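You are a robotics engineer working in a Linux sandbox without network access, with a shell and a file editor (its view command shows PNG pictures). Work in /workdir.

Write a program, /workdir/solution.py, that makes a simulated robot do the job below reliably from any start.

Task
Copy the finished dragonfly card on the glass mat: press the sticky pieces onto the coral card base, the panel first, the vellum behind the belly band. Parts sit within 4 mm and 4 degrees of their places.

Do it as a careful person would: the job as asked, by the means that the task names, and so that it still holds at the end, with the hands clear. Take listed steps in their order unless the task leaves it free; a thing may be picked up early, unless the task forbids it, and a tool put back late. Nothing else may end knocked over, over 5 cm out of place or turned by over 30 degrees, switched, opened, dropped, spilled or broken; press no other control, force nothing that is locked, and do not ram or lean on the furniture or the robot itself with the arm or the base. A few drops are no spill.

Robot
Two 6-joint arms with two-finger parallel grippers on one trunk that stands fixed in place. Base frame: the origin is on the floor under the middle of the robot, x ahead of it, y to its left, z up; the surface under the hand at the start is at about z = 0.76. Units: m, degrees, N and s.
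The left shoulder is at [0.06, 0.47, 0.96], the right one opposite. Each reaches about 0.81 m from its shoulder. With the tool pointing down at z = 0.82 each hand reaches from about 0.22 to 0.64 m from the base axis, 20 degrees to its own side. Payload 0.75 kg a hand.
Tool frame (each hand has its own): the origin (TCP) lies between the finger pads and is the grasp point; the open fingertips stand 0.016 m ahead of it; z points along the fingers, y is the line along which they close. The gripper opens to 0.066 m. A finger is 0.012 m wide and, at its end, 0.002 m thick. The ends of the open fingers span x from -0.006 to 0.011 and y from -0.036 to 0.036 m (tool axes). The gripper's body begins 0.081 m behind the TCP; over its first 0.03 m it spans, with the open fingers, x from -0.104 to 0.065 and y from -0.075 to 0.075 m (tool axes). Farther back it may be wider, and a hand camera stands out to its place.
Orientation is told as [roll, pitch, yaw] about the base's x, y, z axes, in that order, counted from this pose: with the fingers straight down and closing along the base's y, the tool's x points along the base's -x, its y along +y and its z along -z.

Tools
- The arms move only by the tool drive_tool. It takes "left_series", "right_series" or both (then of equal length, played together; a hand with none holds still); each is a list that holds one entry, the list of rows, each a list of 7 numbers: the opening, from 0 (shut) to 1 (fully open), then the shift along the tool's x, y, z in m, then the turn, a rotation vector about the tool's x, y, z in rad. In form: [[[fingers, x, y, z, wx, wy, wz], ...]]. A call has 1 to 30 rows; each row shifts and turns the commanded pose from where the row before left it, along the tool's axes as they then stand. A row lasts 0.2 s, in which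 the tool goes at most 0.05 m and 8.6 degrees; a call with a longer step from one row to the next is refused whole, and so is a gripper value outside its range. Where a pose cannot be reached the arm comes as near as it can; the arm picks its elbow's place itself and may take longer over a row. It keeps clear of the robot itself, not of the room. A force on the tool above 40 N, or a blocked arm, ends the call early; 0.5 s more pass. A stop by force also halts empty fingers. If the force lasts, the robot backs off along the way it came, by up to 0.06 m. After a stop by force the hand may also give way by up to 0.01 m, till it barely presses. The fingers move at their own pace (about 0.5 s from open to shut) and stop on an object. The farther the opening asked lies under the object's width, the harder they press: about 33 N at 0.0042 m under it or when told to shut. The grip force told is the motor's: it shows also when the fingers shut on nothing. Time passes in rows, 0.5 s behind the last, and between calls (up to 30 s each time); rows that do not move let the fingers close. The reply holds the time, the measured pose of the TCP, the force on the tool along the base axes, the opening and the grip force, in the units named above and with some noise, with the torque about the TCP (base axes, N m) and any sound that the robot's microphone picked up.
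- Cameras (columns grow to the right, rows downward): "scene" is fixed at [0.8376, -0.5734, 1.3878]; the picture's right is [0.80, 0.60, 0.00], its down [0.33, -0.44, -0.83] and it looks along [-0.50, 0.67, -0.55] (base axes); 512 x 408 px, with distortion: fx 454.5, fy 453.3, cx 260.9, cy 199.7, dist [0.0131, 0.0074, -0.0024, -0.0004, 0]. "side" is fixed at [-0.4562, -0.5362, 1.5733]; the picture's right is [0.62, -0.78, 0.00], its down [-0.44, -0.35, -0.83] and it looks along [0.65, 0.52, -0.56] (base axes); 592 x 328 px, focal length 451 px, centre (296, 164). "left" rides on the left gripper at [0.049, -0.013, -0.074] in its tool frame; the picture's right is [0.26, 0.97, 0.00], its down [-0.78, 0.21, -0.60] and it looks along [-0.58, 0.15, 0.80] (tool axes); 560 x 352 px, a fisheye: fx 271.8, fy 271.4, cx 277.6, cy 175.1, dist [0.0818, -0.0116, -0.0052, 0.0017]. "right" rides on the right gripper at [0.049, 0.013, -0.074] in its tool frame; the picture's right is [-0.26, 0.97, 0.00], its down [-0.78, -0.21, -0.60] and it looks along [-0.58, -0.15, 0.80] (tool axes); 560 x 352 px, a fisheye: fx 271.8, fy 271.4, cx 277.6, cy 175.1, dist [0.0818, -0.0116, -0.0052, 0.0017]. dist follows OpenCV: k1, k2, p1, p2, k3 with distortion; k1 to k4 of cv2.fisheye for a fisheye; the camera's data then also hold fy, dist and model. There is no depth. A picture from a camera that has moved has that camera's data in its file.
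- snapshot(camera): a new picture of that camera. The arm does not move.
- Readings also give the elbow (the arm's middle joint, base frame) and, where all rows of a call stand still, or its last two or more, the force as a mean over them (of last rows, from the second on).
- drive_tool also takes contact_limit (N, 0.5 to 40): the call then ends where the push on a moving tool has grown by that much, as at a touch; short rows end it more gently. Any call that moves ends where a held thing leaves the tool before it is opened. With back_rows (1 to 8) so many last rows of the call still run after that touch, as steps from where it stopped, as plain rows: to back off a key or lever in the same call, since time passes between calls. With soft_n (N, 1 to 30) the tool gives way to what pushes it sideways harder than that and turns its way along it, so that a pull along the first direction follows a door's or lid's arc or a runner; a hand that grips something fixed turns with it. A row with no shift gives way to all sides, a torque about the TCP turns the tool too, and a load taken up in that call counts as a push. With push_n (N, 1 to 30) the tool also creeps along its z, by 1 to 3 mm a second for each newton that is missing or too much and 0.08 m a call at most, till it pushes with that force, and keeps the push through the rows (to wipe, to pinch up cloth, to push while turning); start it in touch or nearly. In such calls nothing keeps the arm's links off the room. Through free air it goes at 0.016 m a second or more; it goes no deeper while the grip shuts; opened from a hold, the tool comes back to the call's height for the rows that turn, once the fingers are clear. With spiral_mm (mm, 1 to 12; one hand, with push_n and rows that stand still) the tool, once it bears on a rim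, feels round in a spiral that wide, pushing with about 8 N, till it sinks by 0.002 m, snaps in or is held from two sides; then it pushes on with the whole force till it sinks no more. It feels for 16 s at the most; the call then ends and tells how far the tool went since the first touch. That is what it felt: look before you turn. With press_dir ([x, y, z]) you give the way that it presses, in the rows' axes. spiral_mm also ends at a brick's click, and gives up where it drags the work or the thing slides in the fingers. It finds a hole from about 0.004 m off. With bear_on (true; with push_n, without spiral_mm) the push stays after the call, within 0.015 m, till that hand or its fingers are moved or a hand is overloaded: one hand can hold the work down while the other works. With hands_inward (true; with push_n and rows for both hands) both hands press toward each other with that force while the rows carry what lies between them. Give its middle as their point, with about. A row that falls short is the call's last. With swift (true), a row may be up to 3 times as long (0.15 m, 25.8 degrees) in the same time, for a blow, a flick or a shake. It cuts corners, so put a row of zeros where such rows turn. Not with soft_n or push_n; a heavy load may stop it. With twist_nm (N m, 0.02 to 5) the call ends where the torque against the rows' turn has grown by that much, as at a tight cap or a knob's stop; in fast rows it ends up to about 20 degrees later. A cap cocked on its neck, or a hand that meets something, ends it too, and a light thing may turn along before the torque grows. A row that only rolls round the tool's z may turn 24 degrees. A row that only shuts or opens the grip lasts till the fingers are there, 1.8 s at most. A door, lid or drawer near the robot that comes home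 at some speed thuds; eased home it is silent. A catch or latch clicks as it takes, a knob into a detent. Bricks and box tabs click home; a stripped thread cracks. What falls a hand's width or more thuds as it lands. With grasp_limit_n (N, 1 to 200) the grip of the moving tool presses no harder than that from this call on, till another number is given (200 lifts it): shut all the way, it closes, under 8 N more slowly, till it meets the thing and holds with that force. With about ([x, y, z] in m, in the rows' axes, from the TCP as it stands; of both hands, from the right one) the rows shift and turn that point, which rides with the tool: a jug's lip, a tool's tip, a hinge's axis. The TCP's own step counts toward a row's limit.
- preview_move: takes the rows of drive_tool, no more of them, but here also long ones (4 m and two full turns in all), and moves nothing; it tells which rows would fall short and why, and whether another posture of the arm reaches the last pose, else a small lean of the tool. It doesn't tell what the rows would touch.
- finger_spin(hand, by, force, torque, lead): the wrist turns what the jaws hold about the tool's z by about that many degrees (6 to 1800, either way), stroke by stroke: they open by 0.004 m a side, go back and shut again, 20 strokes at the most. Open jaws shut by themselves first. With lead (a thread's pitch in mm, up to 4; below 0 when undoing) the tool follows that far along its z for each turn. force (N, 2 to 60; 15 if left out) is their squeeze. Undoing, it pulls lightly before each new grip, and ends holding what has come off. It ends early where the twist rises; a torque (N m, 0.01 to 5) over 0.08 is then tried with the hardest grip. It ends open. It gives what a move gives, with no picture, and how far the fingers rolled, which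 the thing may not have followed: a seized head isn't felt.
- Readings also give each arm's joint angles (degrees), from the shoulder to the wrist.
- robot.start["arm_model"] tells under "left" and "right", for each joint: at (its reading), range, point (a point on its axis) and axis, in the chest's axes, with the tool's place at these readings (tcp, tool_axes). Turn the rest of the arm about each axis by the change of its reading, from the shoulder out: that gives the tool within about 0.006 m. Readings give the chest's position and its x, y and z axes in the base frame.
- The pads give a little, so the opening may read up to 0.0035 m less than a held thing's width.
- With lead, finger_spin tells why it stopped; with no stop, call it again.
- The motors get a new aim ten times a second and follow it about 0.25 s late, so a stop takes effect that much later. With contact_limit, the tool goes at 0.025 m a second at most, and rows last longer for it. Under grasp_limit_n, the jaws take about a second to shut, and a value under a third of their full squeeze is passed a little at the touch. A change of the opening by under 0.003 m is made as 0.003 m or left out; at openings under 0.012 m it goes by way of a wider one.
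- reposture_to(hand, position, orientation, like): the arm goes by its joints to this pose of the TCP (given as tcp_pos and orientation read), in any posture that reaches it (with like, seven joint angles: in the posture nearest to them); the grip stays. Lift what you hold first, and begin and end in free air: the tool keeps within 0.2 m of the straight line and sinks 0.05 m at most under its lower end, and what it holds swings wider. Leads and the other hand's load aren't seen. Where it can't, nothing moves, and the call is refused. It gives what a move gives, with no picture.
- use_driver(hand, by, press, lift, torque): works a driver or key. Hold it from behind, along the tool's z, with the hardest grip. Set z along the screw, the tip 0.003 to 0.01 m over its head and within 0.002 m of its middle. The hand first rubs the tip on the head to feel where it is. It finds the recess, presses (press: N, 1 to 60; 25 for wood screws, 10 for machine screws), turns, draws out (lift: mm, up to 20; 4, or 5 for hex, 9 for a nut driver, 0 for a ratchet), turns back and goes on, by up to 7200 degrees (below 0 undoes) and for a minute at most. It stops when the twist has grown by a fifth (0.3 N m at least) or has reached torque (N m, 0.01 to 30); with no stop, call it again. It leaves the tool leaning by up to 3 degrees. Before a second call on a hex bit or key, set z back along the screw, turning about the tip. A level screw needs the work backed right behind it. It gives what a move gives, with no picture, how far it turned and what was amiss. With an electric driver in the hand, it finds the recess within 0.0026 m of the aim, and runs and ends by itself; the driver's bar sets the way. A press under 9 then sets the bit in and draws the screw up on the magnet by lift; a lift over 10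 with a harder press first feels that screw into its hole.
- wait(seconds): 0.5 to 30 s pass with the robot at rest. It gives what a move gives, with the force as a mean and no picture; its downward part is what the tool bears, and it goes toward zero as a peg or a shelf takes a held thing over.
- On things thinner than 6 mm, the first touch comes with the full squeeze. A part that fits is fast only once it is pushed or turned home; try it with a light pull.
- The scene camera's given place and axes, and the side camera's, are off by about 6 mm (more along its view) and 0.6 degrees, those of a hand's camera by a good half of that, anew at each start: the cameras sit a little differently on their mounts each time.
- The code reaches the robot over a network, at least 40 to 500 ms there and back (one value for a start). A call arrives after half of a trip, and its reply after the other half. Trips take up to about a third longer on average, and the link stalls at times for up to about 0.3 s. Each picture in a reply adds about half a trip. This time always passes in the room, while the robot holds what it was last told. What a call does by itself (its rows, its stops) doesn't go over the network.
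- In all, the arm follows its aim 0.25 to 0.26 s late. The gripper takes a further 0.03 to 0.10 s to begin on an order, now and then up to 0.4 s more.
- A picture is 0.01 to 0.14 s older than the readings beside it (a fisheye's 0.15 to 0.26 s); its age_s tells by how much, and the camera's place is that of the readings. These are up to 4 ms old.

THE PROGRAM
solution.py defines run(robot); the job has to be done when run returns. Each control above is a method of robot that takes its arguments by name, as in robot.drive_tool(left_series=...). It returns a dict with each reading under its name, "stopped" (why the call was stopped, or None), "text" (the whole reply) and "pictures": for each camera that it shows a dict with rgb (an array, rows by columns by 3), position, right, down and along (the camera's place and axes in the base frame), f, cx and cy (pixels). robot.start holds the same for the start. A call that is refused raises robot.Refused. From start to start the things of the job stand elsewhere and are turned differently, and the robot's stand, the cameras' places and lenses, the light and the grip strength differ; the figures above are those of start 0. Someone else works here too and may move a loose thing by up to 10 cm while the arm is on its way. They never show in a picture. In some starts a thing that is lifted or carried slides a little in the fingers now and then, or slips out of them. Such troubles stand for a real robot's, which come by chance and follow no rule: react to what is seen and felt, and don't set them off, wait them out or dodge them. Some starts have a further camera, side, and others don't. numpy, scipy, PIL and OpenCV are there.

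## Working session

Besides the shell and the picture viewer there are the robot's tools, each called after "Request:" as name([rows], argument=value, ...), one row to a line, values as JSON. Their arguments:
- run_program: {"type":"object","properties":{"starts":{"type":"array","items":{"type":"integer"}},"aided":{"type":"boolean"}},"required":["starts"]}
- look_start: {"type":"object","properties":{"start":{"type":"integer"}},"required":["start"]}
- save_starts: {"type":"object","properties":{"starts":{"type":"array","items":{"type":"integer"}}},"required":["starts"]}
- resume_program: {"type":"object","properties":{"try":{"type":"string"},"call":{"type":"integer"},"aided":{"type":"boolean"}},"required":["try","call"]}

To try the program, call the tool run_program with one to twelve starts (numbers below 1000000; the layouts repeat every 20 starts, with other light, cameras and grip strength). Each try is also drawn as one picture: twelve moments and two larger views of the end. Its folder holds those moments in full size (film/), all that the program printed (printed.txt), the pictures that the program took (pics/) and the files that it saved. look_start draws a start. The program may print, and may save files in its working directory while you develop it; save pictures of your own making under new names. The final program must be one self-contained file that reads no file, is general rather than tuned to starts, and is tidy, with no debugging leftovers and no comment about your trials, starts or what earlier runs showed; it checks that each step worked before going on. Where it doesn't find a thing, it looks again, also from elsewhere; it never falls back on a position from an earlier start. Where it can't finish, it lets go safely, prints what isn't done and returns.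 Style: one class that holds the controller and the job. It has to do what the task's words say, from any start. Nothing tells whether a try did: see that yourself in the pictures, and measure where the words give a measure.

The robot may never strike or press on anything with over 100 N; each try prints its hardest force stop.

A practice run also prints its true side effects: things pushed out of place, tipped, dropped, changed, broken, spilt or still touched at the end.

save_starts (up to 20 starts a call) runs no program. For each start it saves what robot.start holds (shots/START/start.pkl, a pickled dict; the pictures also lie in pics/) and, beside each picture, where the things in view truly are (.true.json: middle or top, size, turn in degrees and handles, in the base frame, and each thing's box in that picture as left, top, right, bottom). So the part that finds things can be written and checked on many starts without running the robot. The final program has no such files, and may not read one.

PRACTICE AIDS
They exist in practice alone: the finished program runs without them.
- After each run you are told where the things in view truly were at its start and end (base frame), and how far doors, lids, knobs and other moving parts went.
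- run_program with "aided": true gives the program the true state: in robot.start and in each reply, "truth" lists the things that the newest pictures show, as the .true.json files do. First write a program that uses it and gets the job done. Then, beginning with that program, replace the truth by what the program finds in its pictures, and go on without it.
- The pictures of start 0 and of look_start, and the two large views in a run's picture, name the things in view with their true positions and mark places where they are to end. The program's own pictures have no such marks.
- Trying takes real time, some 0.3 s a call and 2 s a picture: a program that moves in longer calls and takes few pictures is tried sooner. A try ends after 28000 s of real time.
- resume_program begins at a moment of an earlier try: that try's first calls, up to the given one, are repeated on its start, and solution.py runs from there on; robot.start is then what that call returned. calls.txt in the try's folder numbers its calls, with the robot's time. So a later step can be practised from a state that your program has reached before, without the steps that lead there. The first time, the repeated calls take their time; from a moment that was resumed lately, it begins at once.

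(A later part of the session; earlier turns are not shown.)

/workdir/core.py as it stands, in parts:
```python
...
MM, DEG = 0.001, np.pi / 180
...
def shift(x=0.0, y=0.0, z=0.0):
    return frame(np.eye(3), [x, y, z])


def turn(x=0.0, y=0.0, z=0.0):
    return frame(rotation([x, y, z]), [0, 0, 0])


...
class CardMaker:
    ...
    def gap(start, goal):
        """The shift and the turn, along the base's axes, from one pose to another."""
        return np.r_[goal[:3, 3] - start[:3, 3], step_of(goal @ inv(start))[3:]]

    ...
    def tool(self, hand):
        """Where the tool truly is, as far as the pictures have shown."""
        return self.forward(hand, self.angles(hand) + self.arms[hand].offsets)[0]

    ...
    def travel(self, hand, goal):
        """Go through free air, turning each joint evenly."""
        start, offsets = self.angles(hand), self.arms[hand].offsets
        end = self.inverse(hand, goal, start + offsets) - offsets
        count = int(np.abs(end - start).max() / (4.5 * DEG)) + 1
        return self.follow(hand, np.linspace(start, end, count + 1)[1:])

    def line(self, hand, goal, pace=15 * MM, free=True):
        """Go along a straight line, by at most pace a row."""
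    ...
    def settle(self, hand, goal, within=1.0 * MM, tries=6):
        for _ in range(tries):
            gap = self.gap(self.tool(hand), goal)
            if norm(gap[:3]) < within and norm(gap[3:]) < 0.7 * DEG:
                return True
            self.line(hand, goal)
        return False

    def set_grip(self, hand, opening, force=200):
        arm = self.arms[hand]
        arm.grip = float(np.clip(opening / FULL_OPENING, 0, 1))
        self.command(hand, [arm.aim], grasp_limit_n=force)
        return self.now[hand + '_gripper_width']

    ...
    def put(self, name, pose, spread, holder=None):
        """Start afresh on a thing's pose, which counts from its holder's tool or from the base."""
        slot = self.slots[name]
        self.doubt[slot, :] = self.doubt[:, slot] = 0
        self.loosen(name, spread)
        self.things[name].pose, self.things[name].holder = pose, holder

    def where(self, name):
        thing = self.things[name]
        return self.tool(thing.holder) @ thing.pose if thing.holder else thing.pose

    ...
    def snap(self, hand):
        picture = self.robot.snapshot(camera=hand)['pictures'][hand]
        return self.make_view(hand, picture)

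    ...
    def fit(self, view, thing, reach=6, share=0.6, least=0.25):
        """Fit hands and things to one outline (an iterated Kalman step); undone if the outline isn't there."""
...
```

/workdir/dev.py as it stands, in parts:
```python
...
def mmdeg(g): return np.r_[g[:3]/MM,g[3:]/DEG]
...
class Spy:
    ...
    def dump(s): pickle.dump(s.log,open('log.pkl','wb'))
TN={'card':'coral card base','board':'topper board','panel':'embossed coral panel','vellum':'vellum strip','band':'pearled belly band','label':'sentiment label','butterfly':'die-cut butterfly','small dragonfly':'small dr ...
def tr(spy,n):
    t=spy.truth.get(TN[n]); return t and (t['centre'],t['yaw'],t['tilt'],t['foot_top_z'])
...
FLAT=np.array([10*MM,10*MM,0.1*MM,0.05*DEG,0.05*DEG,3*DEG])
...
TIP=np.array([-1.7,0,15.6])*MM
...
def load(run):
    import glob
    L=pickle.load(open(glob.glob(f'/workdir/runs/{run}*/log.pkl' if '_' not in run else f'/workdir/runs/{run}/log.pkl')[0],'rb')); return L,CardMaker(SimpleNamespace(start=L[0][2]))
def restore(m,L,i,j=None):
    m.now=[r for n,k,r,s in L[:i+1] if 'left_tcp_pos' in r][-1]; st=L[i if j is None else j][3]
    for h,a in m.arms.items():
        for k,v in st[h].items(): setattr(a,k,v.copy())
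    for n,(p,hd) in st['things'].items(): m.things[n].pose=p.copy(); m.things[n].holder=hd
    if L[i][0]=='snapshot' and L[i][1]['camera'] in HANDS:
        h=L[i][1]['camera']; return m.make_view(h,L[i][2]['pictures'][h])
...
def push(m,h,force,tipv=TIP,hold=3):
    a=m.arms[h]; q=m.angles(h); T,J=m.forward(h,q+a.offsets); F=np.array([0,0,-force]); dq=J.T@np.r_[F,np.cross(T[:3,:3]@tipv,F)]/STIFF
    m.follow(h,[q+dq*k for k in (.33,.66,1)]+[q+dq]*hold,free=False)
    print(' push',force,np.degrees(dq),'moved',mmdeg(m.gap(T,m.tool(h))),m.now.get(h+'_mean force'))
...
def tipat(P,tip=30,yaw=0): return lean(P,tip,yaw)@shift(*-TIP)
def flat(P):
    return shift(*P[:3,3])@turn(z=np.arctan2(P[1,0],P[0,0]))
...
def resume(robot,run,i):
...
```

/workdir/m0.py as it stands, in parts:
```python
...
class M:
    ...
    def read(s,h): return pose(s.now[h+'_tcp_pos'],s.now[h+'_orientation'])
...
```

```bash
cd /workdir; cat > t20.py <<'E'
exec(open('core.py').read()); exec(open('dev.py').read())
import sys
L,m=load(sys.argv[1]); a,b=int(sys.argv[2]),int(sys.argv[3]); names=sys.argv[4:]
last=None
for i,(n,kw,r,st) in enumerate(L):
    if i<a or i>b: continue
    t={x['name']:x for x in r.get('truth') or []}
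    s=' '.join(str((t[TN[k]]['centre'],t[TN[k]]['yaw'],t[TN[k]]['tilt'])) if TN[k] in t else '-' for k in names)
    if 'right_tcp_pos' in r and st:
        restore(m,L,i); T=m.tool('right'); tip=(inv(m.things['card'].pose)@T@shift(*TIP))[:3,3]*1e3
        print(i,n[:5],tip.round(1),r['right_gripper_width'],r['right_ft_force'][2],s)
    else: print(i,n[:5],s)
E
python t20.py 029 349 365 card panel vellum band; python - <<'E'
import pickle,glob
L=pickle.load(open('/workdir/runs/029_start0/log.pkl','rb'))
for t in L[-1][2]['truth'][:14]: print(t)
print(L[360][2]['text'][:1500])
E
```

```text
349 snaps ([0.385, 0.1, 0.777], -90.0, 0) ([0.386, 0.099, 0.779], -90.0, 0) ([0.341, 0.1, 0.78], -90.0, 0) ([0.329, 0.103, 0.781], -93.0, 0)
350 drive [-38.1  63.   83.5] 0.0 -6.7 ([0.385, 0.1, 0.777], -90.0, 0) ([0.386, 0.099, 0.779], -90.0, 0) ([0.341, 0.1, 0.78], -90.0, 0) ([0.329, 0.103, 0.781], -93.0, 0)
351 drive [-38.3  64.8  88.5] 0.0602 -3.8 ([0.385, 0.1, 0.777], -90.0, 0) ([0.386, 0.099, 0.779], -90.0, 0) ([0.341, 0.1, 0.78], -90.0, 0) ([0.329, 0.103, 0.781], -93.0, 0)
352 drive [  2.7 -48.   21.8] 0.0602 -4.3 ([0.385, 0.1, 0.777], -90.0, 0) ([0.386, 0.099, 0.779], -90.0, 0) ([0.341, 0.1, 0.78], -90.0, 0) ([0.329, 0.103, 0.781], -93.0, 0)
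353 drive [  0.1 -47.2  19.1] 0.0602 -0.8 ([0.385, 0.1, 0.777], -90.0, 0) ([0.386, 0.099, 0.779], -90.0, 0) ([0.341, 0.1, 0.78], -90.0, 0) ([0.329, 0.103, 0.781], -93.0, 0)
354 snaps ([0.385, 0.1, 0.777], -90.0, 0) ([0.386, 0.099, 0.779], -90.0, 0) ([0.341, 0.1, 0.78], -90.0, 0) ([0.329, 0.103, 0.781], -93.0, 0)
355 drive [ -2.2 -46.9  19.6] 0.0602 1.3 ([0.385, 0.1, 0.777], -90.0, 0) ([0.386, 0.099, 0.779], -90.0, 0) ([0.341, 0.1, 0.78], -90.0, 0) ([0.329, 0.103, 0.781], -93.0, 0)
356 drive [ -2.4 -46.9  19.1] 0.0602 1.4 ([0.385, 0.1, 0.777], -90.0, 0) ([0.386, 0.099, 0.779], -90.0, 0) ([0.341, 0.1, 0.78], -90.0, 0) ([0.329, 0.103, 0.781], -93.0, 0)
357 drive [ -1.7 -47.6  17.6] 0.0602 1.9 ([0.385, 0.1, 0.777], -90.0, 0) ([0.386, 0.099, 0.779], -90.0, 0) ([0.341, 0.1, 0.78], -90.0, 0) ([0.329, 0.103, 0.781], -93.0, 0)
358 drive [-16.3 -38.   40.1] 0.0602 1.9 ([0.385, 0.1, 0.777], -90.0, 0) ([0.386, 0.099, 0.779], -90.0, 0) ([0.341, 0.1, 0.78], -90.0, 0) ([0.329, 0.103, 0.781], -93.0, 0)
359 drive [ -2.6 -47.3  18.5] 0.0602 3.2 ([0.385, 0.1, 0.777], -90.0, 0) ([0.386, 0.099, 0.779], -90.0, 0) ([0.341, 0.1, 0.78], -90.0, 0) ([0.329, 0.103, 0.781], -93.0, 0)
360 drive [ -1.7 -47.9  14.2] 0.0602 3.4 ([0.385, 0.1, 0.777], -90.0, 0) ([0.386, 0.099, 0.779], -90.0, 0) ([0.341, 0.1, 0.78], -90.0, 0) ([0.329, 0.103, 0.781], -93.0, 0)
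361 drive [ -0.5 -47.2   2.7] 0.0602 4.0 ([0.385, 0.1, 0.777], -90.0, 0) ([0.386, 0.099, 0.779], -90.0, 0) ([0.341, 0.1, 0.78], -90.0, 0) ([0.329, 0.103, 0.781], -93.0, 0)
362 drive [  0.2 -44.4   2.7] 0.0268 5.7 ([0.385, 0.1, 0.777], -90.0, 0) ([0.386, 0.099, 0.779], -90.0, 0) ([0.341, 0.1, 0.78], -90.0, 0) ([0.341, 0.103, 0.781], -89.0, 0)
363 snaps ([0.385, 0.1, 0.777], -90.0, 0) ([0.386, 0.099, 0.779], -90.0, 0) ([0.341, 0.1, 0.78], -90.0, 0) ([0.341, 0.103, 0.781], -89.0, 0)
364 drive [  5.2 -42.9 152.2] 0.0268 -6.3 ([0.385, 0.1, 0.777], -90.0, 0) ([0.388, 0.093, 0.928], -90.0, 0) ([0.342, 0.095, 0.93], -91.0, 0) ([0.342, 0.098, 0.931], -90.0, 0)
365 drive [  5.4 -39.1 158.1] 0.0268 -3.0 ([0.385, 0.1, 0.777], -90.0, 0) ([0.391, 0.093, 0.934], -91.0, 0) ([0.346, 0.094, 0.935], -91.0, 1) ([0.346, 0.098, 0.936], -91.0, 1)
{'name': 'embossed coral panel', 'centre': [0.386, 0.11, 0.952], 'size': [0.123, 0.173, 0.002], 'yaw': -89.0, 'tilt': 71, 'foot_top_z': [0.894, 1.011]}
{'name': 'vellum strip', 'centre': [0.341, 0.108, 0.953], 'size': [0.123, 0.027, 0.001], 'yaw': -90.0, 'tilt': 71, 'foot_top_z': [0.895, 1.012]}
{'name': 'pearled belly band', 'centre': [0.341, 0.108, 0.957], 'size': [0.123, 0.027, 0.001], 'yaw': -89.0, 'tilt': 71, 'foot_top_z': [0.899, 1.015]}
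{'name': 'sentiment label', 'centre': [0.434, 0.098, 0.921], 'size': [0.055, 0.013, 0.003], 'yaw': -89.0, 'tilt': 71, 'foot_top_z': [0.894, 0.947]}
{'name': 'die-cut butterfly', 'centre': [0.443, 0.118, 0.983], 'size': [0.025, 0.025, 0.004], 'yaw': -62.0, 'tilt': 71, 'foot_top_z': [0.968, 0.997]}
{'name': 'small dragonfly', 'centre': [0.396, 0.097, 0.923], 'size': [0.039, 0.028, 0.004], 'yaw': -88.0, 'tilt': 71, 'foot_top_z': [0.904, 0.943]}
{'name': 'large dragonfly', 'centre': [0.432, -0.088, 0.784], 'size': [0.059, 0.053, 0.004], 'yaw': -95.0, 'tilt': 0, 'foot_top_z': [0.782, 0.786]}
{'name': 'coral card base', 'centre': [0.385, 0.1, 0.777], 'size': [0.133, 0.181, 0.002], 'yaw': -90.0, 'tilt': 0, 'foot_top_z': [0.776, 0.777]}
{'name': 'card platform', 'centre': [0.385, 0.1, 0.769], 'size': [0.151, 0.199, 0.017], 'yaw': -90.0, 'tilt': 0, 'foot_top_z': [0.76, 0.777]}
{'name': 'panel board', 'centre': [0.377, 0.284, 0.779], 'size': [0.16, 0.2, 0.038], 'yaw': -90.0, 'tilt': 0, 'foot_top_z': [0.76, 0.798]}
{'name': 'topper board', 'centre': [0.372, -0.134, 0.771], 'size': [0.24, 0.2, 0.022], 'yaw': -95.0, 'tilt': 0, 'foot_top_z': [0.76, 0.782]}
{'name': 'orange card flap', 'centre': [0.634, 0.026, 0.768], 'handles': [[0.668, 0.016, 0.769]], 'moves': 'turns', 'axis': [-0.37, -0.93, 0.0], 'pivot': [0.603, 0.042, 0.768], 'now': -0.0, 'shut_open': [0.0, 178.0]}
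{'name': 'pink dye pad lid', 'centre': [0.586, -0.105, 0.778], 'size': [0.039, 0.068, 0.012], 'yaw': -67.0, 'tilt': 0, 'foot_top_z': [0.772, 0.784]}
{'name': 'pink dye ink pad', 'centre': [0.586, -0.105, 0.773], 'size': [0.039, 0.067, 0.013], 'yaw': -67.0, 'tilt': 0, 'foot_top_z': [0.766, 0.779]}
time_s: 626.3
left_tcp_pos: [0.3282, 0.3673, 1.0125]
left_orientation: [1.7, -1.9, -2.6]
left_ft_force: [-0.8, -0.1, -0.1]
left_wrist_torque: [0.02, 0.01, 0.02]
left_gripper_width: 0.0203
left_grasp_force: 0.0
left_joint angles: [22.5, -13.6, 0.0, 113.9, -2.3, 78.5, 20.4]
left_elbow: [0.0488, 0.4749, 1.2659]
right_tcp_pos: [0.3422, 0.0911, 0.8082]
right_orientation: [-2.2, 31.0, -91.8]
right_ft_force: [-3.6, -6.1, 3.4]
right_wrist_torque: [0.09, -0.17, 0.01]
right_gripper_width: 0.0602
right_grasp_force: 0.1
right_joint angles: [57.9, 50.2, 0.0, 64.9, 26.2, 41.6, 132.9]
right_elbow: [0.2032, -0.2419, 1.1061]
right joints allow a turn about the tool's z of: [40.0, -300.0]
chest position: [0.0001, -0.0001, 0.9601]
chest axes: [[1.0, 0.0, 0.0], [0.0, 1.0, 0.0], [0.0, 0.0, 1.0]]
```

View /workdir/runs/029_start0/film.png

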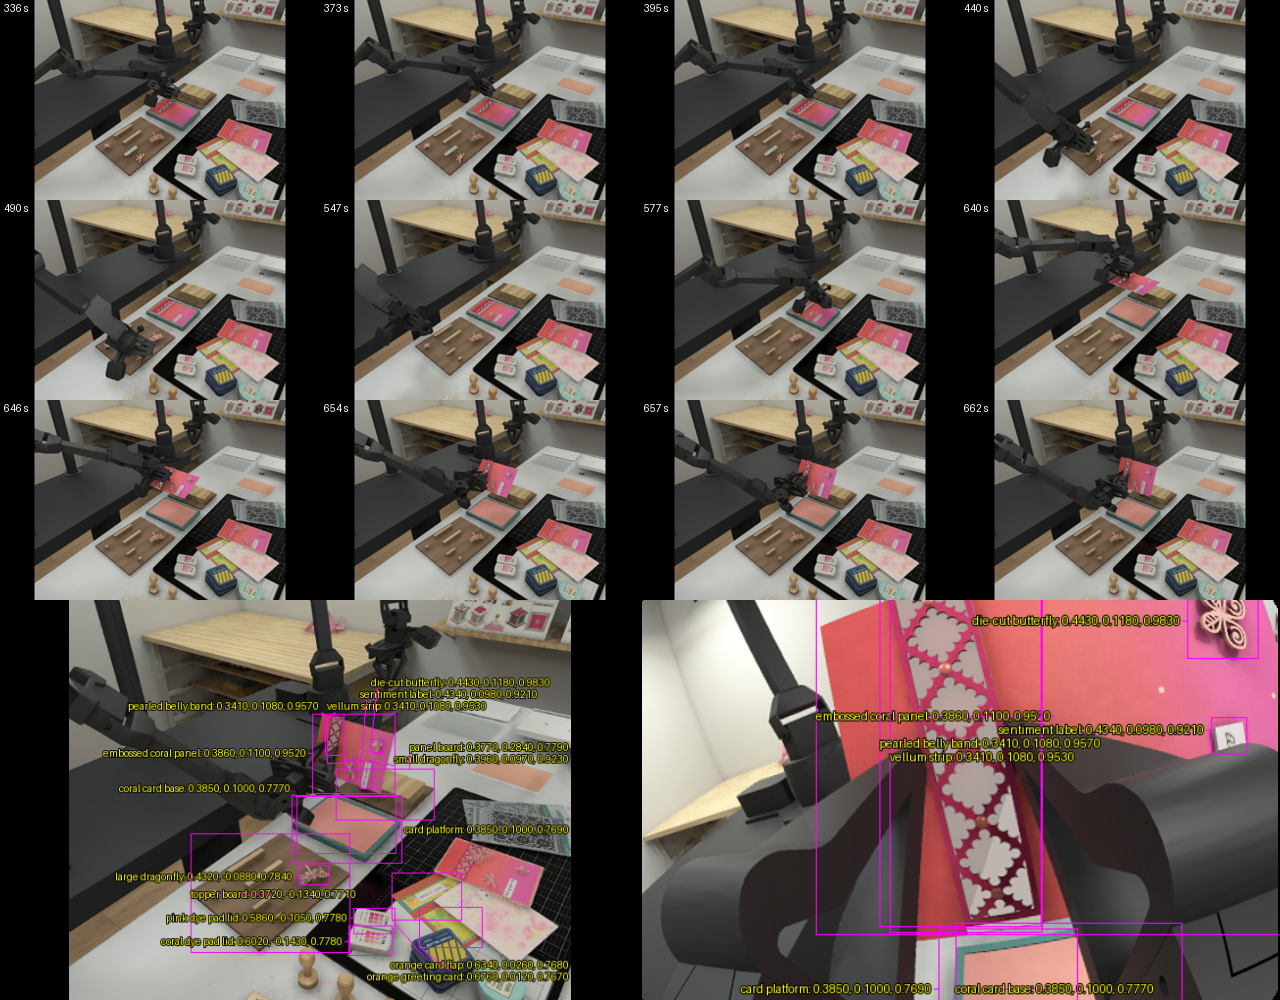

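```bash
cd /workdir; cat > e23.py <<'E'
def run(robot):
    spy,m=resume(robot,'028',340); h='right'
    try:
        m.line(h,shift(z=.03)@m.tool(h))
        n='vellum'; m.put(n,m.where('card')@shift(0,-.044,.0025),FLAT*.1)
        m.set_grip(h,.06); G=lambda dz:tipat(flat(m.where(n))@shift(0,-.004,dz))
        m.line(h,G(.03)); m.line(h,G(.012)); v=m.snap(h); print(m.fit(v,m.things['card'],4),m.last); m.settle(h,G(.008)); m.line(h,G(-.003),2*MM,free=False)
        print(m.set_grip(h,0,10)); m.snap(h); T=m.tool(h)
        for z in (3,6,9,13,20):
            m.line(h,shift(z=z*MM)@T,1*MM); m.snap(h); print(z,tr(spy,'card'),tr(spy,'panel'))
        m.line(h,shift(z=.2)@m.tool(h),8*MM); T=m.tool(h); B=shift(*T[:3,3])@turn(z=-90*DEG)
        for a in (0,25,45,60,75,90):
            m.line(h,B@turn(y=a*DEG)@inv(B)@T,8*MM); m.snap(h); spy.snapshot(camera='scene'); print(a,[tr(spy,k) and tr(spy,k)[:3] for k in ('label','band','small dragonfly','butterfly')])
    finally: spy.dump()
E
cat core.py dev.py e23.py > solution.py; python t20.py 028 185 349 card panel | awk '{$1=$1};1' | awk '{k=$0; sub(/^[0-9]+ [a-z]+ (\[[^]]*\] [^ ]+ [^ ]+ )?/,"",k); if(k!=l) print; l=k}'
```

```text
185 drive [ 37.8 -46.2 23.5] 0.0 -6.9 ([0.385, 0.1, 0.777], -90.0, 0) ([0.386, 0.099, 0.779], -90.0, 0)
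188 drive [-41.7 -45.6 4.9] 0.0 4.6 ([0.386, 0.1, 0.777], -90.0, 0) ([0.386, 0.1, 0.779], -90.0, 0)
189 drive [-41. -45.5 3.7] 0.0 19.9 ([0.385, 0.1, 0.776], -90.0, 0) ([0.386, 0.099, 0.778], -90.0, 0)
190 drive [-40.6 -45.6 21.7] 0.0 -4.3 ([0.385, 0.1, 0.777], -90.0, 0) ([0.386, 0.099, 0.779], -90.0, 0)
239 drive [285.6 16.4 80.7] 0.0655 -4.0 - ([0.386, 0.099, 0.779], -90.0, 0)
253 drive [35.7 50.4 28.9] 0.0129 1.7 ([0.385, 0.1, 0.777], -90.0, 0) ([0.386, 0.099, 0.779], -90.0, 0)
278 drive [287.2 66.9 80.9] 0.0659 -3.1 - ([0.386, 0.099, 0.779], -90.0, 0)
292 drive [36.7 11.3 29.8] 0.0226 1.5 ([0.385, 0.1, 0.777], -90.0, 0) ([0.386, 0.099, 0.779], -90.0, 0)
312 drive [318.3 -71.3 80. ] 0.0659 -3.0 - ([0.386, 0.099, 0.779], -90.0, 0)
329 drive [-26.5 66. 34.3] 0.0186 1.6 ([0.385, 0.1, 0.777], -90.0, 0) ([0.386, 0.099, 0.779], -90.0, 0)
346 drive [-32. 59.6 6.9] 0.0 9.3 ([0.386, 0.101, 0.777], -90.0, 0) ([0.386, 0.1, 0.779], -90.0, 0)
348 drive [-34.3 60.7 43.9] 0.0 -6.5 ([0.385, 0.1, 0.777], -90.0, 0) ([0.386, 0.099, 0.779], -90.0, 0)
```

Request:
resume_program(try="028_start0", call=340, aided=true)

```text
start 0: the program ran to its end; ended at 656 s after 39 calls; force stops 0; side effects: dc vellum is still touched; dc band is still touched; picture: runs/030_start0/film.png
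truly, at the start (base frame, m): embossed coral panel middle [0.377, 0.284, 0.799], turned -90.0 degrees; vellum strip middle [0.296, -0.127, 0.782], turned -95.0 degrees; pearled belly band middle [0.351, -0.132, 0.783], turned -95.0 degrees; sentiment label middle [0.401, -0.192, 0.783], turned -95.0 degrees; die-cut butterfly middle [0.312, -0.227, 0.784], turned -95.0 degrees; small dragonfly middle [0.45, -0.194, 0.784], turned -95.0 degrees; large dragonfly middle [0.432, -0.088, 0.784], turned -95.0 degrees; topper board middle [0.371, -0.134, 0.771], turned -95.0 degrees; coral card base middle [0.385, 0.1, 0.777], turned -90.0 degrees; card platform middle [0.385, 0.1, 0.769], turned -90.0 degrees; yellow blending tool middle [0.56, -0.255, 0.796], turned -90.0 degrees; pink dye pad lid middle [0.586, -0.105, 0.778], turned -67.0 degrees; pink dye ink pad middle [0.586, -0.105, 0.773], turned -67.0 degrees; coral dye pad lid middle [0.602, -0.143, 0.778], turned -67.0 degrees; panel board middle [0.377, 0.284, 0.779], turned -90.0 degrees; coral dye ink pad middle [0.602, -0.143, 0.773], turned -67.0 degrees
truly, at the end (base frame, m): embossed coral panel middle [0.384, 0.113, 1.021], turned 45.0 degrees; vellum strip middle [0.339, 0.111, 1.021], turned 46.0 degrees; pearled belly band middle [0.338, 0.11, 1.025], turned 53.0 degrees; sentiment label middle [0.432, 0.111, 0.988], turned 39.0 degrees; die-cut butterfly middle [0.443, -0.028, 0.77], turned -160.0 degrees; small dragonfly middle [0.394, 0.11, 0.99], turned 36.0 degrees; large dragonfly middle [0.432, -0.088, 0.784], turned -95.0 degrees; coral card base middle [0.385, 0.1, 0.777], turned -90.0 degrees; card platform middle [0.385, 0.1, 0.769], turned -90.0 degrees; panel board middle [0.377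, 0.284, 0.779], turned -90.0 degrees; topper board middle [0.372, -0.134, 0.771], turned -95.0 degrees; orange card flap middle [0.634, 0.026, 0.768], turned to -0.0 degrees (shut 0.0, open 178.0); pink dye pad lid middle [0.586, -0.105, 0.778], turned -67.0 degrees; pink dye ink pad middle [0.586, -0.105, 0.773], turned -67.0 degrees; leaf folder flap middle [0.663, 0.339, 0.769], turned to -0.0 degrees (shut 0.0, open 178.0); coral dye pad lid middle [0.602, -0.143, 0.778], turned -67.0 degrees
truly, parts that move: orange card flap turns from 0 (shut) to 178 (open) degrees: -0 at the start, -0 to -0 on the way, -0 at the end; dragonfly greeting card front turns from 0 (shut) to 178 (open) degrees: -0 at the start, -0 to -0 on the way, -0 at the end; leaf folder flap turns from 0 (shut) to 178 (open) degrees: -0 at the start, -0 to -0 on the way, -0 at the end; peach card blank front turns from 0 (shut) to 178 (open) degrees: 2.4 at the start, 2.4 to 2.4 on the way, 2.4 at the end
resumed; differs by [-0.  0.  0.]
True (65, 69, 156)
0.0268
3 ([0.385, 0.1, 0.777], -90.0, 0, [0.776, 0.778]) ([0.386, 0.098, 0.779], -89.0, 0, [0.778, 0.781])
6 ([0.385, 0.1, 0.777], -90.0, 0, [0.776, 0.778]) ([0.387, 0.101, 0.787], -90.0, 1, [0.784, 0.79])
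9 ([0.385, 0.1, 0.777], -90.0, 0, [0.776, 0.778]) ([0.386, 0.099, 0.787], -90.0, 0, [0.785, 0.789])
13 ([0.385, 0.1, 0.777], -90.0, 0, [0.776, 0.778]) ([0.386, 0.1, 0.793], -89.0, 1, [0.79, 0.795])
20 ([0.385, 0.1, 0.777], -90.0, 0, [0.776, 0.778]) ([0.386, 0.102, 0.801], -89.0, 1, [0.798, 0.804])
0 [([0.431, 0.069, 1.001], -89.0, 1), ([0.338, 0.107, 1.001], -90.0, 1), ([0.393, 0.071, 1.002], -89.0, 1), ([0.44, 0.136, 1.003], -80.0, 1)]
25 [([0.431, 0.078, 0.994], -89.0, 26), ([0.337, 0.111, 1.01], -89.0, 26), ([0.393, 0.079, 0.996], -88.0, 26), ([0.44, 0.134, 1.023], -78.0, 26)]
45 [([0.433, 0.088, 0.985], -88.0, 46), ([0.34, 0.114, 1.012], -89.0, 46), ([0.395, 0.088, 0.987], -88.0, 46), ([0.443, -0.028, 0.77], -160.0, 180)]
60 [([0.433, 0.094, 0.984], -87.0, 61), ([0.34, 0.113, 1.016], -88.0, 61), ([0.395, 0.095, 0.986], -87.0, 61), ([0.443, -0.028, 0.77], -160.0, 180)]
75 [([0.432, 0.104, 0.984], -86.0, 76), ([0.339, 0.113, 1.02], -88.0, 76), ([0.394, 0.103, 0.986], -85.0, 76), ([0.443, -0.028, 0.77], -160.0, 180)]
90 [([0.432, 0.111, 0.988], 39.0, 91), ([0.338, 0.11, 1.025], 53.0, 91), ([0.394, 0.11, 0.99], 35.0, 91), ([0.443, -0.028, 0.77], -160.0, 180)]
```

```bash
cd /workdir; head -12 runs/026_start0/printed.txt; python t20.py 030 340 362 card panel vellum band;  python t20.py 027 191 215 card panel vellum band
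```

```text
resumed; differs by [0. 0. 0.]
before ([0.386, 0.099, 0.779], -90.0, 0, [0.778, 0.78]) ([0.385, 0.1, 0.777], -90.0, 0, [0.776, 0.778])
0.062 [63.22  4.51  1.16] [-12.6, -16.4, 5.6] ([0.386, 0.1, 0.779], -90.0, 0, [0.777, 0.78]) ([0.386, 0.101, 0.777], -90.0, 0, [0.776, 0.777])
0.058 [58.54  8.97  2.53] [-11.5, -15.4, 4.8] ([0.387, 0.101, 0.779], -90.0, 0, [0.777, 0.78]) ([0.386, 0.102, 0.777], -90.0, 0, [0.776, 0.777])
0.054 [53.92 12.01  2.98] [-10.3, -12.5, 3.4] ([0.387, 0.101, 0.779], -90.0, 0, [0.777, 0.78]) ([0.386, 0.102, 0.777], -90.0, 0, [0.776, 0.777])
TRY 0.014 True (117, 117, 148)
   10 792.8 0.0268 ([0.297, -0.127, 0.788], -95.0, 31, [0.782, 0.795]) (0, [0.76, 0.782])
   25 807.5 0.0268 ([0.298, -0.129, 0.792], -95.0, 18, [0.775, 0.81]) (0, [0.76, 0.782])
   35 817.4 0.0268 ([0.297, -0.132, 0.798], -95.0, 18, [0.777, 0.82]) (0, [0.76, 0.782])
   45 827.0 0.0268 ([0.296, -0.133, 0.808], -95.0, 19, [0.786, 0.83]) (0, [0.76, 0.782])
   60 843.0 0.0268 ([0.295, -0.133, 0.824], -95.0, 19, [0.802, 0.845]) (0, [0.76, 0.782])
   d45 825.7 0.0268 ([0.341, 0.094, 0.806], -90.0, 19, [0.785, 0.828]) (0, [0.76, 0.782])
340 snaps ([0.385, 0.1, 0.777], -90.0, 0) ([0.386, 0.099, 0.779], -90.0, 0) ([0.341, 0.1, 0.78], -90.0, 0) ([0.329, 0.103, 0.781], -93.0, 0)
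341 drive [-29.8  55.5  51.4] 0.0327 -6.5 ([0.385, 0.1, 0.777], -90.0, 0) ([0.386, 0.099, 0.779], -90.0, 0) ([0.341, 0.1, 0.78], -90.0, 0) ([0.329, 0.103, 0.781], -93.0, 0)
342 drive [-30.9  55.3  54.3] 0.0597 -4.7 ([0.385, 0.1, 0.777], -90.0, 0) ([0.386, 0.099, 0.779], -90.0, 0) ([0.341, 0.1, 0.78], -90.0, 0) ([0.329, 0.103, 0.781], -93.0, 0)
343 drive [  1.3 -49.2  33.5] 0.0597 -5.9 ([0.385, 0.1, 0.777], -90.0, 0) ([0.386, 0.099, 0.779], -90.0, 0) ([0.341, 0.1, 0.78], -90.0, 0) ([0.329, 0.103, 0.781], -93.0, 0)
344 drive [ -0.7 -48.7  17.7] 0.0597 4.0 ([0.385, 0.1, 0.777], -90.0, 0) ([0.386, 0.099, 0.779], -90.0, 0) ([0.341, 0.1, 0.78], -90.0, 0) ([0.329, 0.103, 0.781], -93.0, 0)
345 snaps ([0.385, 0.1, 0.777], -90.0, 0) ([0.386, 0.099, 0.779], -90.0, 0) ([0.341, 0.1, 0.78], -90.0, 0) ([0.329, 0.103, 0.781], -93.0, 0)
346 drive [  0.2 -49.    9.4] 0.0597 3.4 ([0.385, 0.1, 0.777], -90.0, 0) ([0.386, 0.099, 0.779], -90.0, 0) ([0.341, 0.1, 0.78], -90.0, 0) ([0.329, 0.103, 0.781], -93.0, 0)
347 drive [  0.2 -48.6   9.8] 0.0597 -6.7 ([0.385, 0.1, 0.777], -90.0, 0) ([0.386, 0.099, 0.779], -90.0, 0) ([0.341, 0.1, 0.78], -90.0, 0) ([0.329, 0.103, 0.781], -93.0, 0)
348 drive [ -0.3 -46.7   1.4] 0.0597 5.9 ([0.385, 0.1, 0.777], -90.0, 0) ([0.386, 0.099, 0.779], -90.0, 0) ([0.341, 0.1, 0.78], -90.0, 0) ([0.329, 0.103, 0.781], -93.0, 0)
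349 drive [ -1.3 -44.6   1.7] 0.0268 4.0 ([0.385, 0.1, 0.777], -90.0, 0) ([0.386, 0.099, 0.779], -90.0, 0) ([0.34, 0.1, 0.78], -90.0, 0) ([0.34, 0.104, 0.781], -90.0, 0)
350 snaps ([0.385, 0.1, 0.777], -90.0, 0) ([0.386, 0.099, 0.779], -90.0, 0) ([0.34, 0.1, 0.78], -90.0, 0) ([0.34, 0.104, 0.781], -90.0, 0)
351 drive [  0.  -44.3   2.2] 0.0268 -6.1 ([0.385, 0.1, 0.777], -90.0, 0) ([0.386, 0.098, 0.779], -89.0, 0) ([0.341, 0.099, 0.781], -90.0, 0) ([0.341, 0.102, 0.782], -90.0, 0)
352 snaps ([0.385, 0.1, 0.777], -90.0, 0) ([0.386, 0.098, 0.779], -89.0, 0) ([0.341, 0.098, 0.781], -90.0, 0) ([0.341, 0.102, 0.782], -90.0, 0)
353 drive [ -2.4 -43.    9.8] 0.0268 -6.3 ([0.385, 0.1, 0.777], -90.0, 0) ([0.387, 0.1, 0.787], -90.0, 1) ([0.342, 0.101, 0.788], -90.0, 1) ([0.342, 0.105, 0.789], -90.0, 1)
354 snaps ([0.385, 0.1, 0.777], -90.0, 0) ([0.387, 0.101, 0.787], -90.0, 1) ([0.342, 0.101, 0.788], -90.0, 1) ([0.342, 0.105, 0.789], -90.0, 1)
355 drive [ -0.7 -44.6  10. ] 0.0268 -5.7 ([0.385, 0.1, 0.777], -90.0, 0) ([0.386, 0.099, 0.787], -90.0, 0) ([0.341, 0.099, 0.788], -90.0, 0) ([0.341, 0.103, 0.789], -90.0, 0)
356 snaps ([0.385, 0.1, 0.777], -90.0, 0) ([0.386, 0.099, 0.787], -90.0, 0) ([0.341, 0.099, 0.789], -90.0, 0) ([0.341, 0.103, 0.79], -90.0, 0)
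357 drive [ -1.9 -44.4  15.5] 0.0268 -7.0 ([0.385, 0.1, 0.777], -90.0, 0) ([0.386, 0.1, 0.792], -89.0, 1) ([0.341, 0.1, 0.794], -90.0, 1) ([0.341, 0.104, 0.795], -90.0, 1)
358 snaps ([0.385, 0.1, 0.777], -90.0, 0) ([0.386, 0.1, 0.793], -89.0, 1) ([0.341, 0.101, 0.794], -90.0, 1) ([0.341, 0.104, 0.795], -90.0, 1)
359 drive [ -3.3 -43.7  23.7] 0.0268 -5.7 ([0.385, 0.1, 0.777], -90.0, 0) ([0.386, 0.102, 0.801], -89.0, 1) ([0.341, 0.102, 0.802], -90.0, 1) ([0.341, 0.106, 0.803], -90.0, 1)
360 snaps ([0.385, 0.1, 0.777], -90.0, 0) ([0.386, 0.102, 0.801], -89.0, 1) ([0.341, 0.102, 0.802], -90.0, 1) ([0.341, 0.106, 0.803], -90.0, 1)
361 drive [ -3.5 -46.1 222. ] 0.0268 0.4 ([0.385, 0.1, 0.777], -90.0, 0) ([0.384, 0.101, 0.999], -89.0, 1) ([0.339, 0.101, 1.0], -89.0, 1) ([0.339, 0.105, 1.001], -90.0, 1)
362 drive [ -4.6 -46.7 222.3] 0.0268 -2.0 ([0.385, 0.1, 0.777], -90.0, 0) ([0.384, 0.102, 0.999], -89.0, 1) ([0.338, 0.103, 1.001], -89.0, 1) ([0.338, 0.106, 1.002], -90.0, 1)
191 snaps ([0.385, 0.1, 0.777], -90.0, 0) ([0.386, 0.099, 0.779], -90.0, 0) ([0.341, 0.1, 0.78], -90.0, 0) ([0.34, 0.101, 0.781], -90.0, 0)
192 drive [-41.1 -44.8  24. ] 0.0448 -5.2 ([0.385, 0.1, 0.777], -90.0, 0) ([0.386, 0.099, 0.779], -90.0, 0) ([0.341, 0.1, 0.78], -90.0, 0) ([0.34, 0.101, 0.781], -90.0, 0)
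193 drive [ -1.1 -47.3  37.2] 0.0448 -3.9 ([0.385, 0.1, 0.777], -90.0, 0) ([0.386, 0.099, 0.779], -90.0, 0) ([0.341, 0.1, 0.78], -90.0, 0) ([0.34, 0.101, 0.781], -90.0, 0)
194 drive [ -0.6 -44.4  15.7] 0.0448 5.2 ([0.385, 0.1, 0.777], -90.0, 0) ([0.386, 0.099, 0.779], -90.0, 0) ([0.341, 0.1, 0.78], -90.0, 0) ([0.34, 0.101, 0.781], -90.0, 0)
195 snaps ([0.385, 0.1, 0.777], -90.0, 0) ([0.386, 0.099, 0.779], -90.0, 0) ([0.341, 0.1, 0.78], -90.0, 0) ([0.34, 0.101, 0.781], -90.0, 0)
196 drive [  0.1 -44.8   8.3] 0.0448 4.2 ([0.385, 0.1, 0.777], -90.0, 0) ([0.386, 0.099, 0.779], -90.0, 0) ([0.341, 0.1, 0.78], -90.0, 0) ([0.34, 0.101, 0.781], -90.0, 0)
197 drive [ -1.9 -44.5  11.3] 0.0448 -6.1 ([0.385, 0.1, 0.777], -90.0, 0) ([0.386, 0.099, 0.779], -90.0, 0) ([0.341, 0.1, 0.78], -90.0, 0) ([0.34, 0.101, 0.781], -90.0, 0)
198 drive [ -2.2 -44.8  11.9] 0.0448 -5.1 ([0.385, 0.1, 0.777], -90.0, 0) ([0.386, 0.099, 0.779], -90.0, 0) ([0.341, 0.1, 0.78], -90.0, 0) ([0.34, 0.101, 0.781], -90.0, 0)
199 drive [ -2.3 -44.9  12.5] 0.0448 -5.8 ([0.385, 0.1, 0.777], -90.0, 0) ([0.386, 0.099, 0.779], -90.0, 0) ([0.341, 0.1, 0.78], -90.0, 0) ([0.34, 0.101, 0.781], -90.0, 0)
200 drive [ -2.3 -44.8  13.4] 0.0448 -5.2 ([0.385, 0.1, 0.777], -90.0, 0) ([0.386, 0.099, 0.779], -90.0, 0) ([0.341, 0.1, 0.78], -90.0, 0) ([0.34, 0.101, 0.781], -90.0, 0)
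201 drive [ -0.2 -46.3   8.2] 0.0448 2.6 ([0.385, 0.1, 0.777], -90.0, 0) ([0.386, 0.099, 0.779], -90.0, 0) ([0.341, 0.1, 0.78], -90.0, 0) ([0.34, 0.101, 0.781], -90.0, 0)
202 drive [ -0.9 -45.3   3.8] 0.0446 6.6 ([0.386, 0.101, 0.777], -90.0, 0) ([0.387, 0.1, 0.779], -90.0, 0) ([0.341, 0.101, 0.78], -90.0, 0) ([0.341, 0.102, 0.781], -90.0, 0)
203 drive [ -1.  -45.3   3.6] 0.0448 7.9 ([0.386, 0.101, 0.777], -90.0, 0) ([0.387, 0.1, 0.779], -90.0, 0) ([0.341, 0.101, 0.78], -90.0, 0) ([0.341, 0.102, 0.781], -90.0, 0)
204 drive [ -1.8 -45.1   3.5] 0.0448 7.4 ([0.386, 0.101, 0.777], -90.0, 0) ([0.387, 0.1, 0.779], -90.0, 0) ([0.342, 0.101, 0.78], -90.0, 0) ([0.341, 0.102, 0.781], -90.0, 0)
205 drive [ -2.  -43.5   3.7] 0.0268 8.2 ([0.386, 0.101, 0.777], -90.0, 0) ([0.387, 0.1, 0.779], -90.0, 0) ([0.342, 0.101, 0.78], -90.0, 0) ([0.342, 0.102, 0.781], -90.0, 0)
206 drive [ -0.8 -42.8  27.7] 0.0268 -7.5 ([0.387, 0.1, 0.8], -90.0, 0) ([0.388, 0.099, 0.802], -90.0, 0) ([0.343, 0.1, 0.804], -90.0, 0) ([0.343, 0.101, 0.805], -90.0, 0)
207 snaps ([0.387, 0.1, 0.801], -90.0, 0) ([0.388, 0.099, 0.803], -90.0, 0) ([0.343, 0.1, 0.804], -90.0, 0) ([0.343, 0.101, 0.805], -90.0, 0)
208 drive [ -0.2 -43.7  32.2] 0.0268 -6.2 ([0.386, 0.099, 0.805], -90.0, 0) ([0.387, 0.098, 0.807], -90.0, 0) ([0.341, 0.099, 0.808], -90.0, 0) ([0.341, 0.101, 0.809], -90.0, 0)
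209 drive [  1.4 -45.1  12.4] 0.0268 2.8 ([0.384, 0.098, 0.785], -89.0, 0) ([0.385, 0.097, 0.787], -89.0, 0) ([0.34, 0.097, 0.789], -90.0, 1) ([0.34, 0.099, 0.79], -90.0, 1)
210 snaps ([0.384, 0.097, 0.785], -89.0, 1) ([0.385, 0.097, 0.787], -89.0, 1) ([0.34, 0.097, 0.788], -90.0, 1) ([0.34, 0.099, 0.789], -90.0, 1)
211 drive [ -0.1 -43.2  10.2] 0.0268 2.0 ([0.386, 0.099, 0.783], -89.0, 1) ([0.387, 0.098, 0.785], -89.0, 1) ([0.342, 0.099, 0.786], -90.0, 1) ([0.342, 0.1, 0.787], -90.0, 1)
212 drive [  0.1 -44.1  10.9] 0.0268 -5.8 ([0.386, 0.099, 0.784], -89.0, 1) ([0.386, 0.098, 0.786], -89.0, 1) ([0.341, 0.098, 0.787], -89.0, 1) ([0.341, 0.1, 0.788], -89.0, 1)
213 drive [  0.1 -43.7   4.7] 0.0268 5.4 ([0.386, 0.099, 0.777], -89.0, 1) ([0.386, 0.098, 0.779], -89.0, 1) ([0.341, 0.099, 0.781], -89.0, 1) ([0.341, 0.1, 0.782], -89.0, 1)
214 drive [  0.3 -43.1   4.7] 0.0397 -1.0 ([0.385, 0.099, 0.777], -90.0, 1) ([0.386, 0.098, 0.779], -90.0, 1) ([0.341, 0.099, 0.781], -90.0, 1) ([0.341, 0.101, 0.782], -89.0, 1)
215 drive [ -0.8 -41.9  31.5] 0.0397 -6.9 ([0.385, 0.099, 0.777], -90.0, 1) ([0.386, 0.098, 0.779], -90.0, 1) ([0.341, 0.099, 0.781], -90.0, 1) ([0.341, 0.101, 0.782], -89.0, 1)
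```

```bash
cd /workdir; cat > e24.py <<'E'
def run(robot):
    spy,m=resume(robot,'030',350); h='right'; l='left'
    try:
        T=m.tool(h)
        def test(tag):
            m.line(h,shift(z=8*MM)@T,1*MM); m.snap(h); c=tr(spy,'card'); print(tag,c,tr(spy,'panel'))
            if c[3][1]>.780: return True
            m.line(h,shift(z=2*MM)@T,1*MM); m.settle(h,shift(z=2*MM)@T,.7*MM,3); m.line(h,T,1*MM,free=False); m.snap(h); print('   back',tr(spy,'panel'))
        test('first')
        m.set_grip(l,0,5); C=m.where('card')
        m.travel(l,tipat(C@shift(-.09,.04,.12),36,180)); v=m.snap(l); print(m.fit(v,m.things['card'],9),m.last)
        for tag,P,F in (('indirect 10',C@shift(-.0306,.058,.006),10),('direct 0',C@shift(-.045,.02,.002),0),('direct 3',C@shift(-.045,.02,.002),3),('direct 10',C@shift(-.045,.02,.002),10)):
            G=lambda dz:tipat(P@shift(z=dz),36,180)
            m.line(l,G(.015)); v=m.snap(l); print(m.fit(v,m.things['card'],4),m.last); m.settle(l,G(.005)); m.line(l,G(-.002),2*MM,free=False); print(' touch',mmdeg(m.gap(G(0),m.tool(l)))[:3],m.now['left_ft_force'])
            if F: push(m,l,F,hold=8)
            m.line(l,G(.025),5*MM)
            if test(tag): break
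    finally: spy.dump()
E
cat core.py dev.py e24.py > solution.py
```

```text
(no output)
```

Request:
resume_program(try="030_start0", call=350, aided=true)

```text
start 0: the program ran to its end; ended at 715 s after 58 calls; force stops 0; side effects: dc vellum is still touched; dc band is still touched; picture: runs/031_start0/film.png
truly, at the start (base frame, m): embossed coral panel middle [0.377, 0.284, 0.799], turned -90.0 degrees; vellum strip middle [0.296, -0.127, 0.782], turned -95.0 degrees; pearled belly band middle [0.351, -0.132, 0.783], turned -95.0 degrees; sentiment label middle [0.401, -0.192, 0.783], turned -95.0 degrees; die-cut butterfly middle [0.312, -0.227, 0.784], turned -95.0 degrees; small dragonfly middle [0.45, -0.194, 0.784], turned -95.0 degrees; large dragonfly middle [0.432, -0.088, 0.784], turned -95.0 degrees; topper board middle [0.371, -0.134, 0.771], turned -95.0 degrees; coral card base middle [0.385, 0.1, 0.777], turned -90.0 degrees; card platform middle [0.385, 0.1, 0.769], turned -90.0 degrees; yellow blending tool middle [0.56, -0.255, 0.796], turned -90.0 degrees; pink dye pad lid middle [0.586, -0.105, 0.778], turned -67.0 degrees; pink dye ink pad middle [0.586, -0.105, 0.773], turned -67.0 degrees; coral dye pad lid middle [0.602, -0.143, 0.778], turned -67.0 degrees; panel board middle [0.377, 0.284, 0.779], turned -90.0 degrees; coral dye ink pad middle [0.602, -0.143, 0.773], turned -67.0 degrees
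truly, at the end (base frame, m): embossed coral panel middle [0.39, 0.101, 0.779], turned -89.0 degrees; vellum strip middle [0.345, 0.101, 0.78], turned -90.0 degrees; pearled belly band middle [0.34, 0.104, 0.782], turned -90.0 degrees; sentiment label middle [0.438, 0.067, 0.782], turned -89.0 degrees; die-cut butterfly middle [0.447, 0.134, 0.783], turned -80.0 degrees; small dragonfly middle [0.4, 0.069, 0.783], turned -89.0 degrees; large dragonfly middle [0.432, -0.088, 0.784], turned -95.0 degrees; coral card base middle [0.389, 0.101, 0.777], turned -89.0 degrees; card platform middle [0.386, 0.101, 0.769], turned -90.0 degrees; panel board middle [0.377, 0.284, 0.779], turned -90.0 degrees; topper board middle [0.372, -0.134, 0.771], turned -95.0 degrees; orange card flap middle [0.634, 0.026, 0.768], turned to -0.0 degrees (shut 0.0, open 178.0); dragonfly greeting card front middle [0.699, 0.149, 0.771], turned to -0.0 degrees (shut 0.0, open 178.0); dragonfly greeting card middle [0.699, 0.148, 0.769], turned -86.0 degrees; glass craft mat middle [0.696, 0.097, 0.763], turned -91.0 degrees; orange greeting card middle [0.676, 0.012, 0.767], turned -112.0 degrees
truly, parts that move: orange card flap turns from 0 (shut) to 178 (open) degrees: -0 at the start, -0 to -0 on the way, -0 at the end; dragonfly greeting card front turns from 0 (shut) to 178 (open) degrees: -0 at the start, -0 to -0 on the way, -0 at the end; leaf folder flap turns from 0 (shut) to 178 (open) degrees: -0 at the start, -0 to -0 on the way, -0 at the end
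resumed; differs by [-0.  0.  0.]
first ([0.386, 0.101, 0.785], -90.0, 2, [0.782, 0.788]) ([0.387, 0.1, 0.787], -90.0, 2, [0.784, 0.79])
True (62, 100, 156)
False (19, 65, 156)
 touch [ 0.62  0.39 -0.87] [-5.0, 3.2, 3.5]
 push 10 [ 0.    2.22  0.7  -4.44 -0.36 -0.  ] moved [-3.38  4.53 -8.81  1.89 -0.55 -1.7 ] [4.25, -4.18, 18.2]
indirect 10 ([0.389, 0.101, 0.777], -89.0, 0, [0.776, 0.779]) ([0.39, 0.1, 0.779], -89.0, 0, [0.778, 0.781])
   back ([0.39, 0.1, 0.779], -89.0, 0, [0.777, 0.781])
False (2, 50, 156)
 touch [ 0.72  0.07 -1.86] [-5.3, 3.6, 4.7]
direct 0 ([0.389, 0.101, 0.777], -89.0, 0, [0.776, 0.779]) ([0.39, 0.1, 0.779], -89.0, 0, [0.778, 0.781])
   back ([0.39, 0.1, 0.779], -89.0, 0, [0.778, 0.781])
False (2, 50, 156)
 touch [-1.54  1.03 -3.01] [-0.9, 0.0, 4.4]
 push 3 [ 0.    0.61  0.19 -1.19 -0.19 -0.  ] moved [-2.16  2.87 -6.28  0.71  0.19 -0.58] [3.9, -3.1, 5.69]
direct 3 ([0.389, 0.101, 0.777], -89.0, 0, [0.776, 0.779]) ([0.39, 0.1, 0.779], -89.0, 0, [0.778, 0.781])
   back ([0.39, 0.1, 0.779], -89.0, 0, [0.777, 0.781])
False (1, 50, 156)
 touch [-0.23  0.59 -1.61] [2.8, -0.5, 3.7]
 push 10 [ 0.    2.04  0.64 -3.99 -0.64 -0.  ] moved [-3.01  3.12 -7.74  1.35 -0.51 -1.76] [2.57, -5.05, 16.74]
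direct 10 ([0.389, 0.101, 0.777], -89.0, 0, [0.776, 0.779]) ([0.39, 0.101, 0.779], -89.0, 0, [0.778, 0.781])
   back ([0.39, 0.101, 0.779], -89.0, 0, [0.777, 0.781])
```

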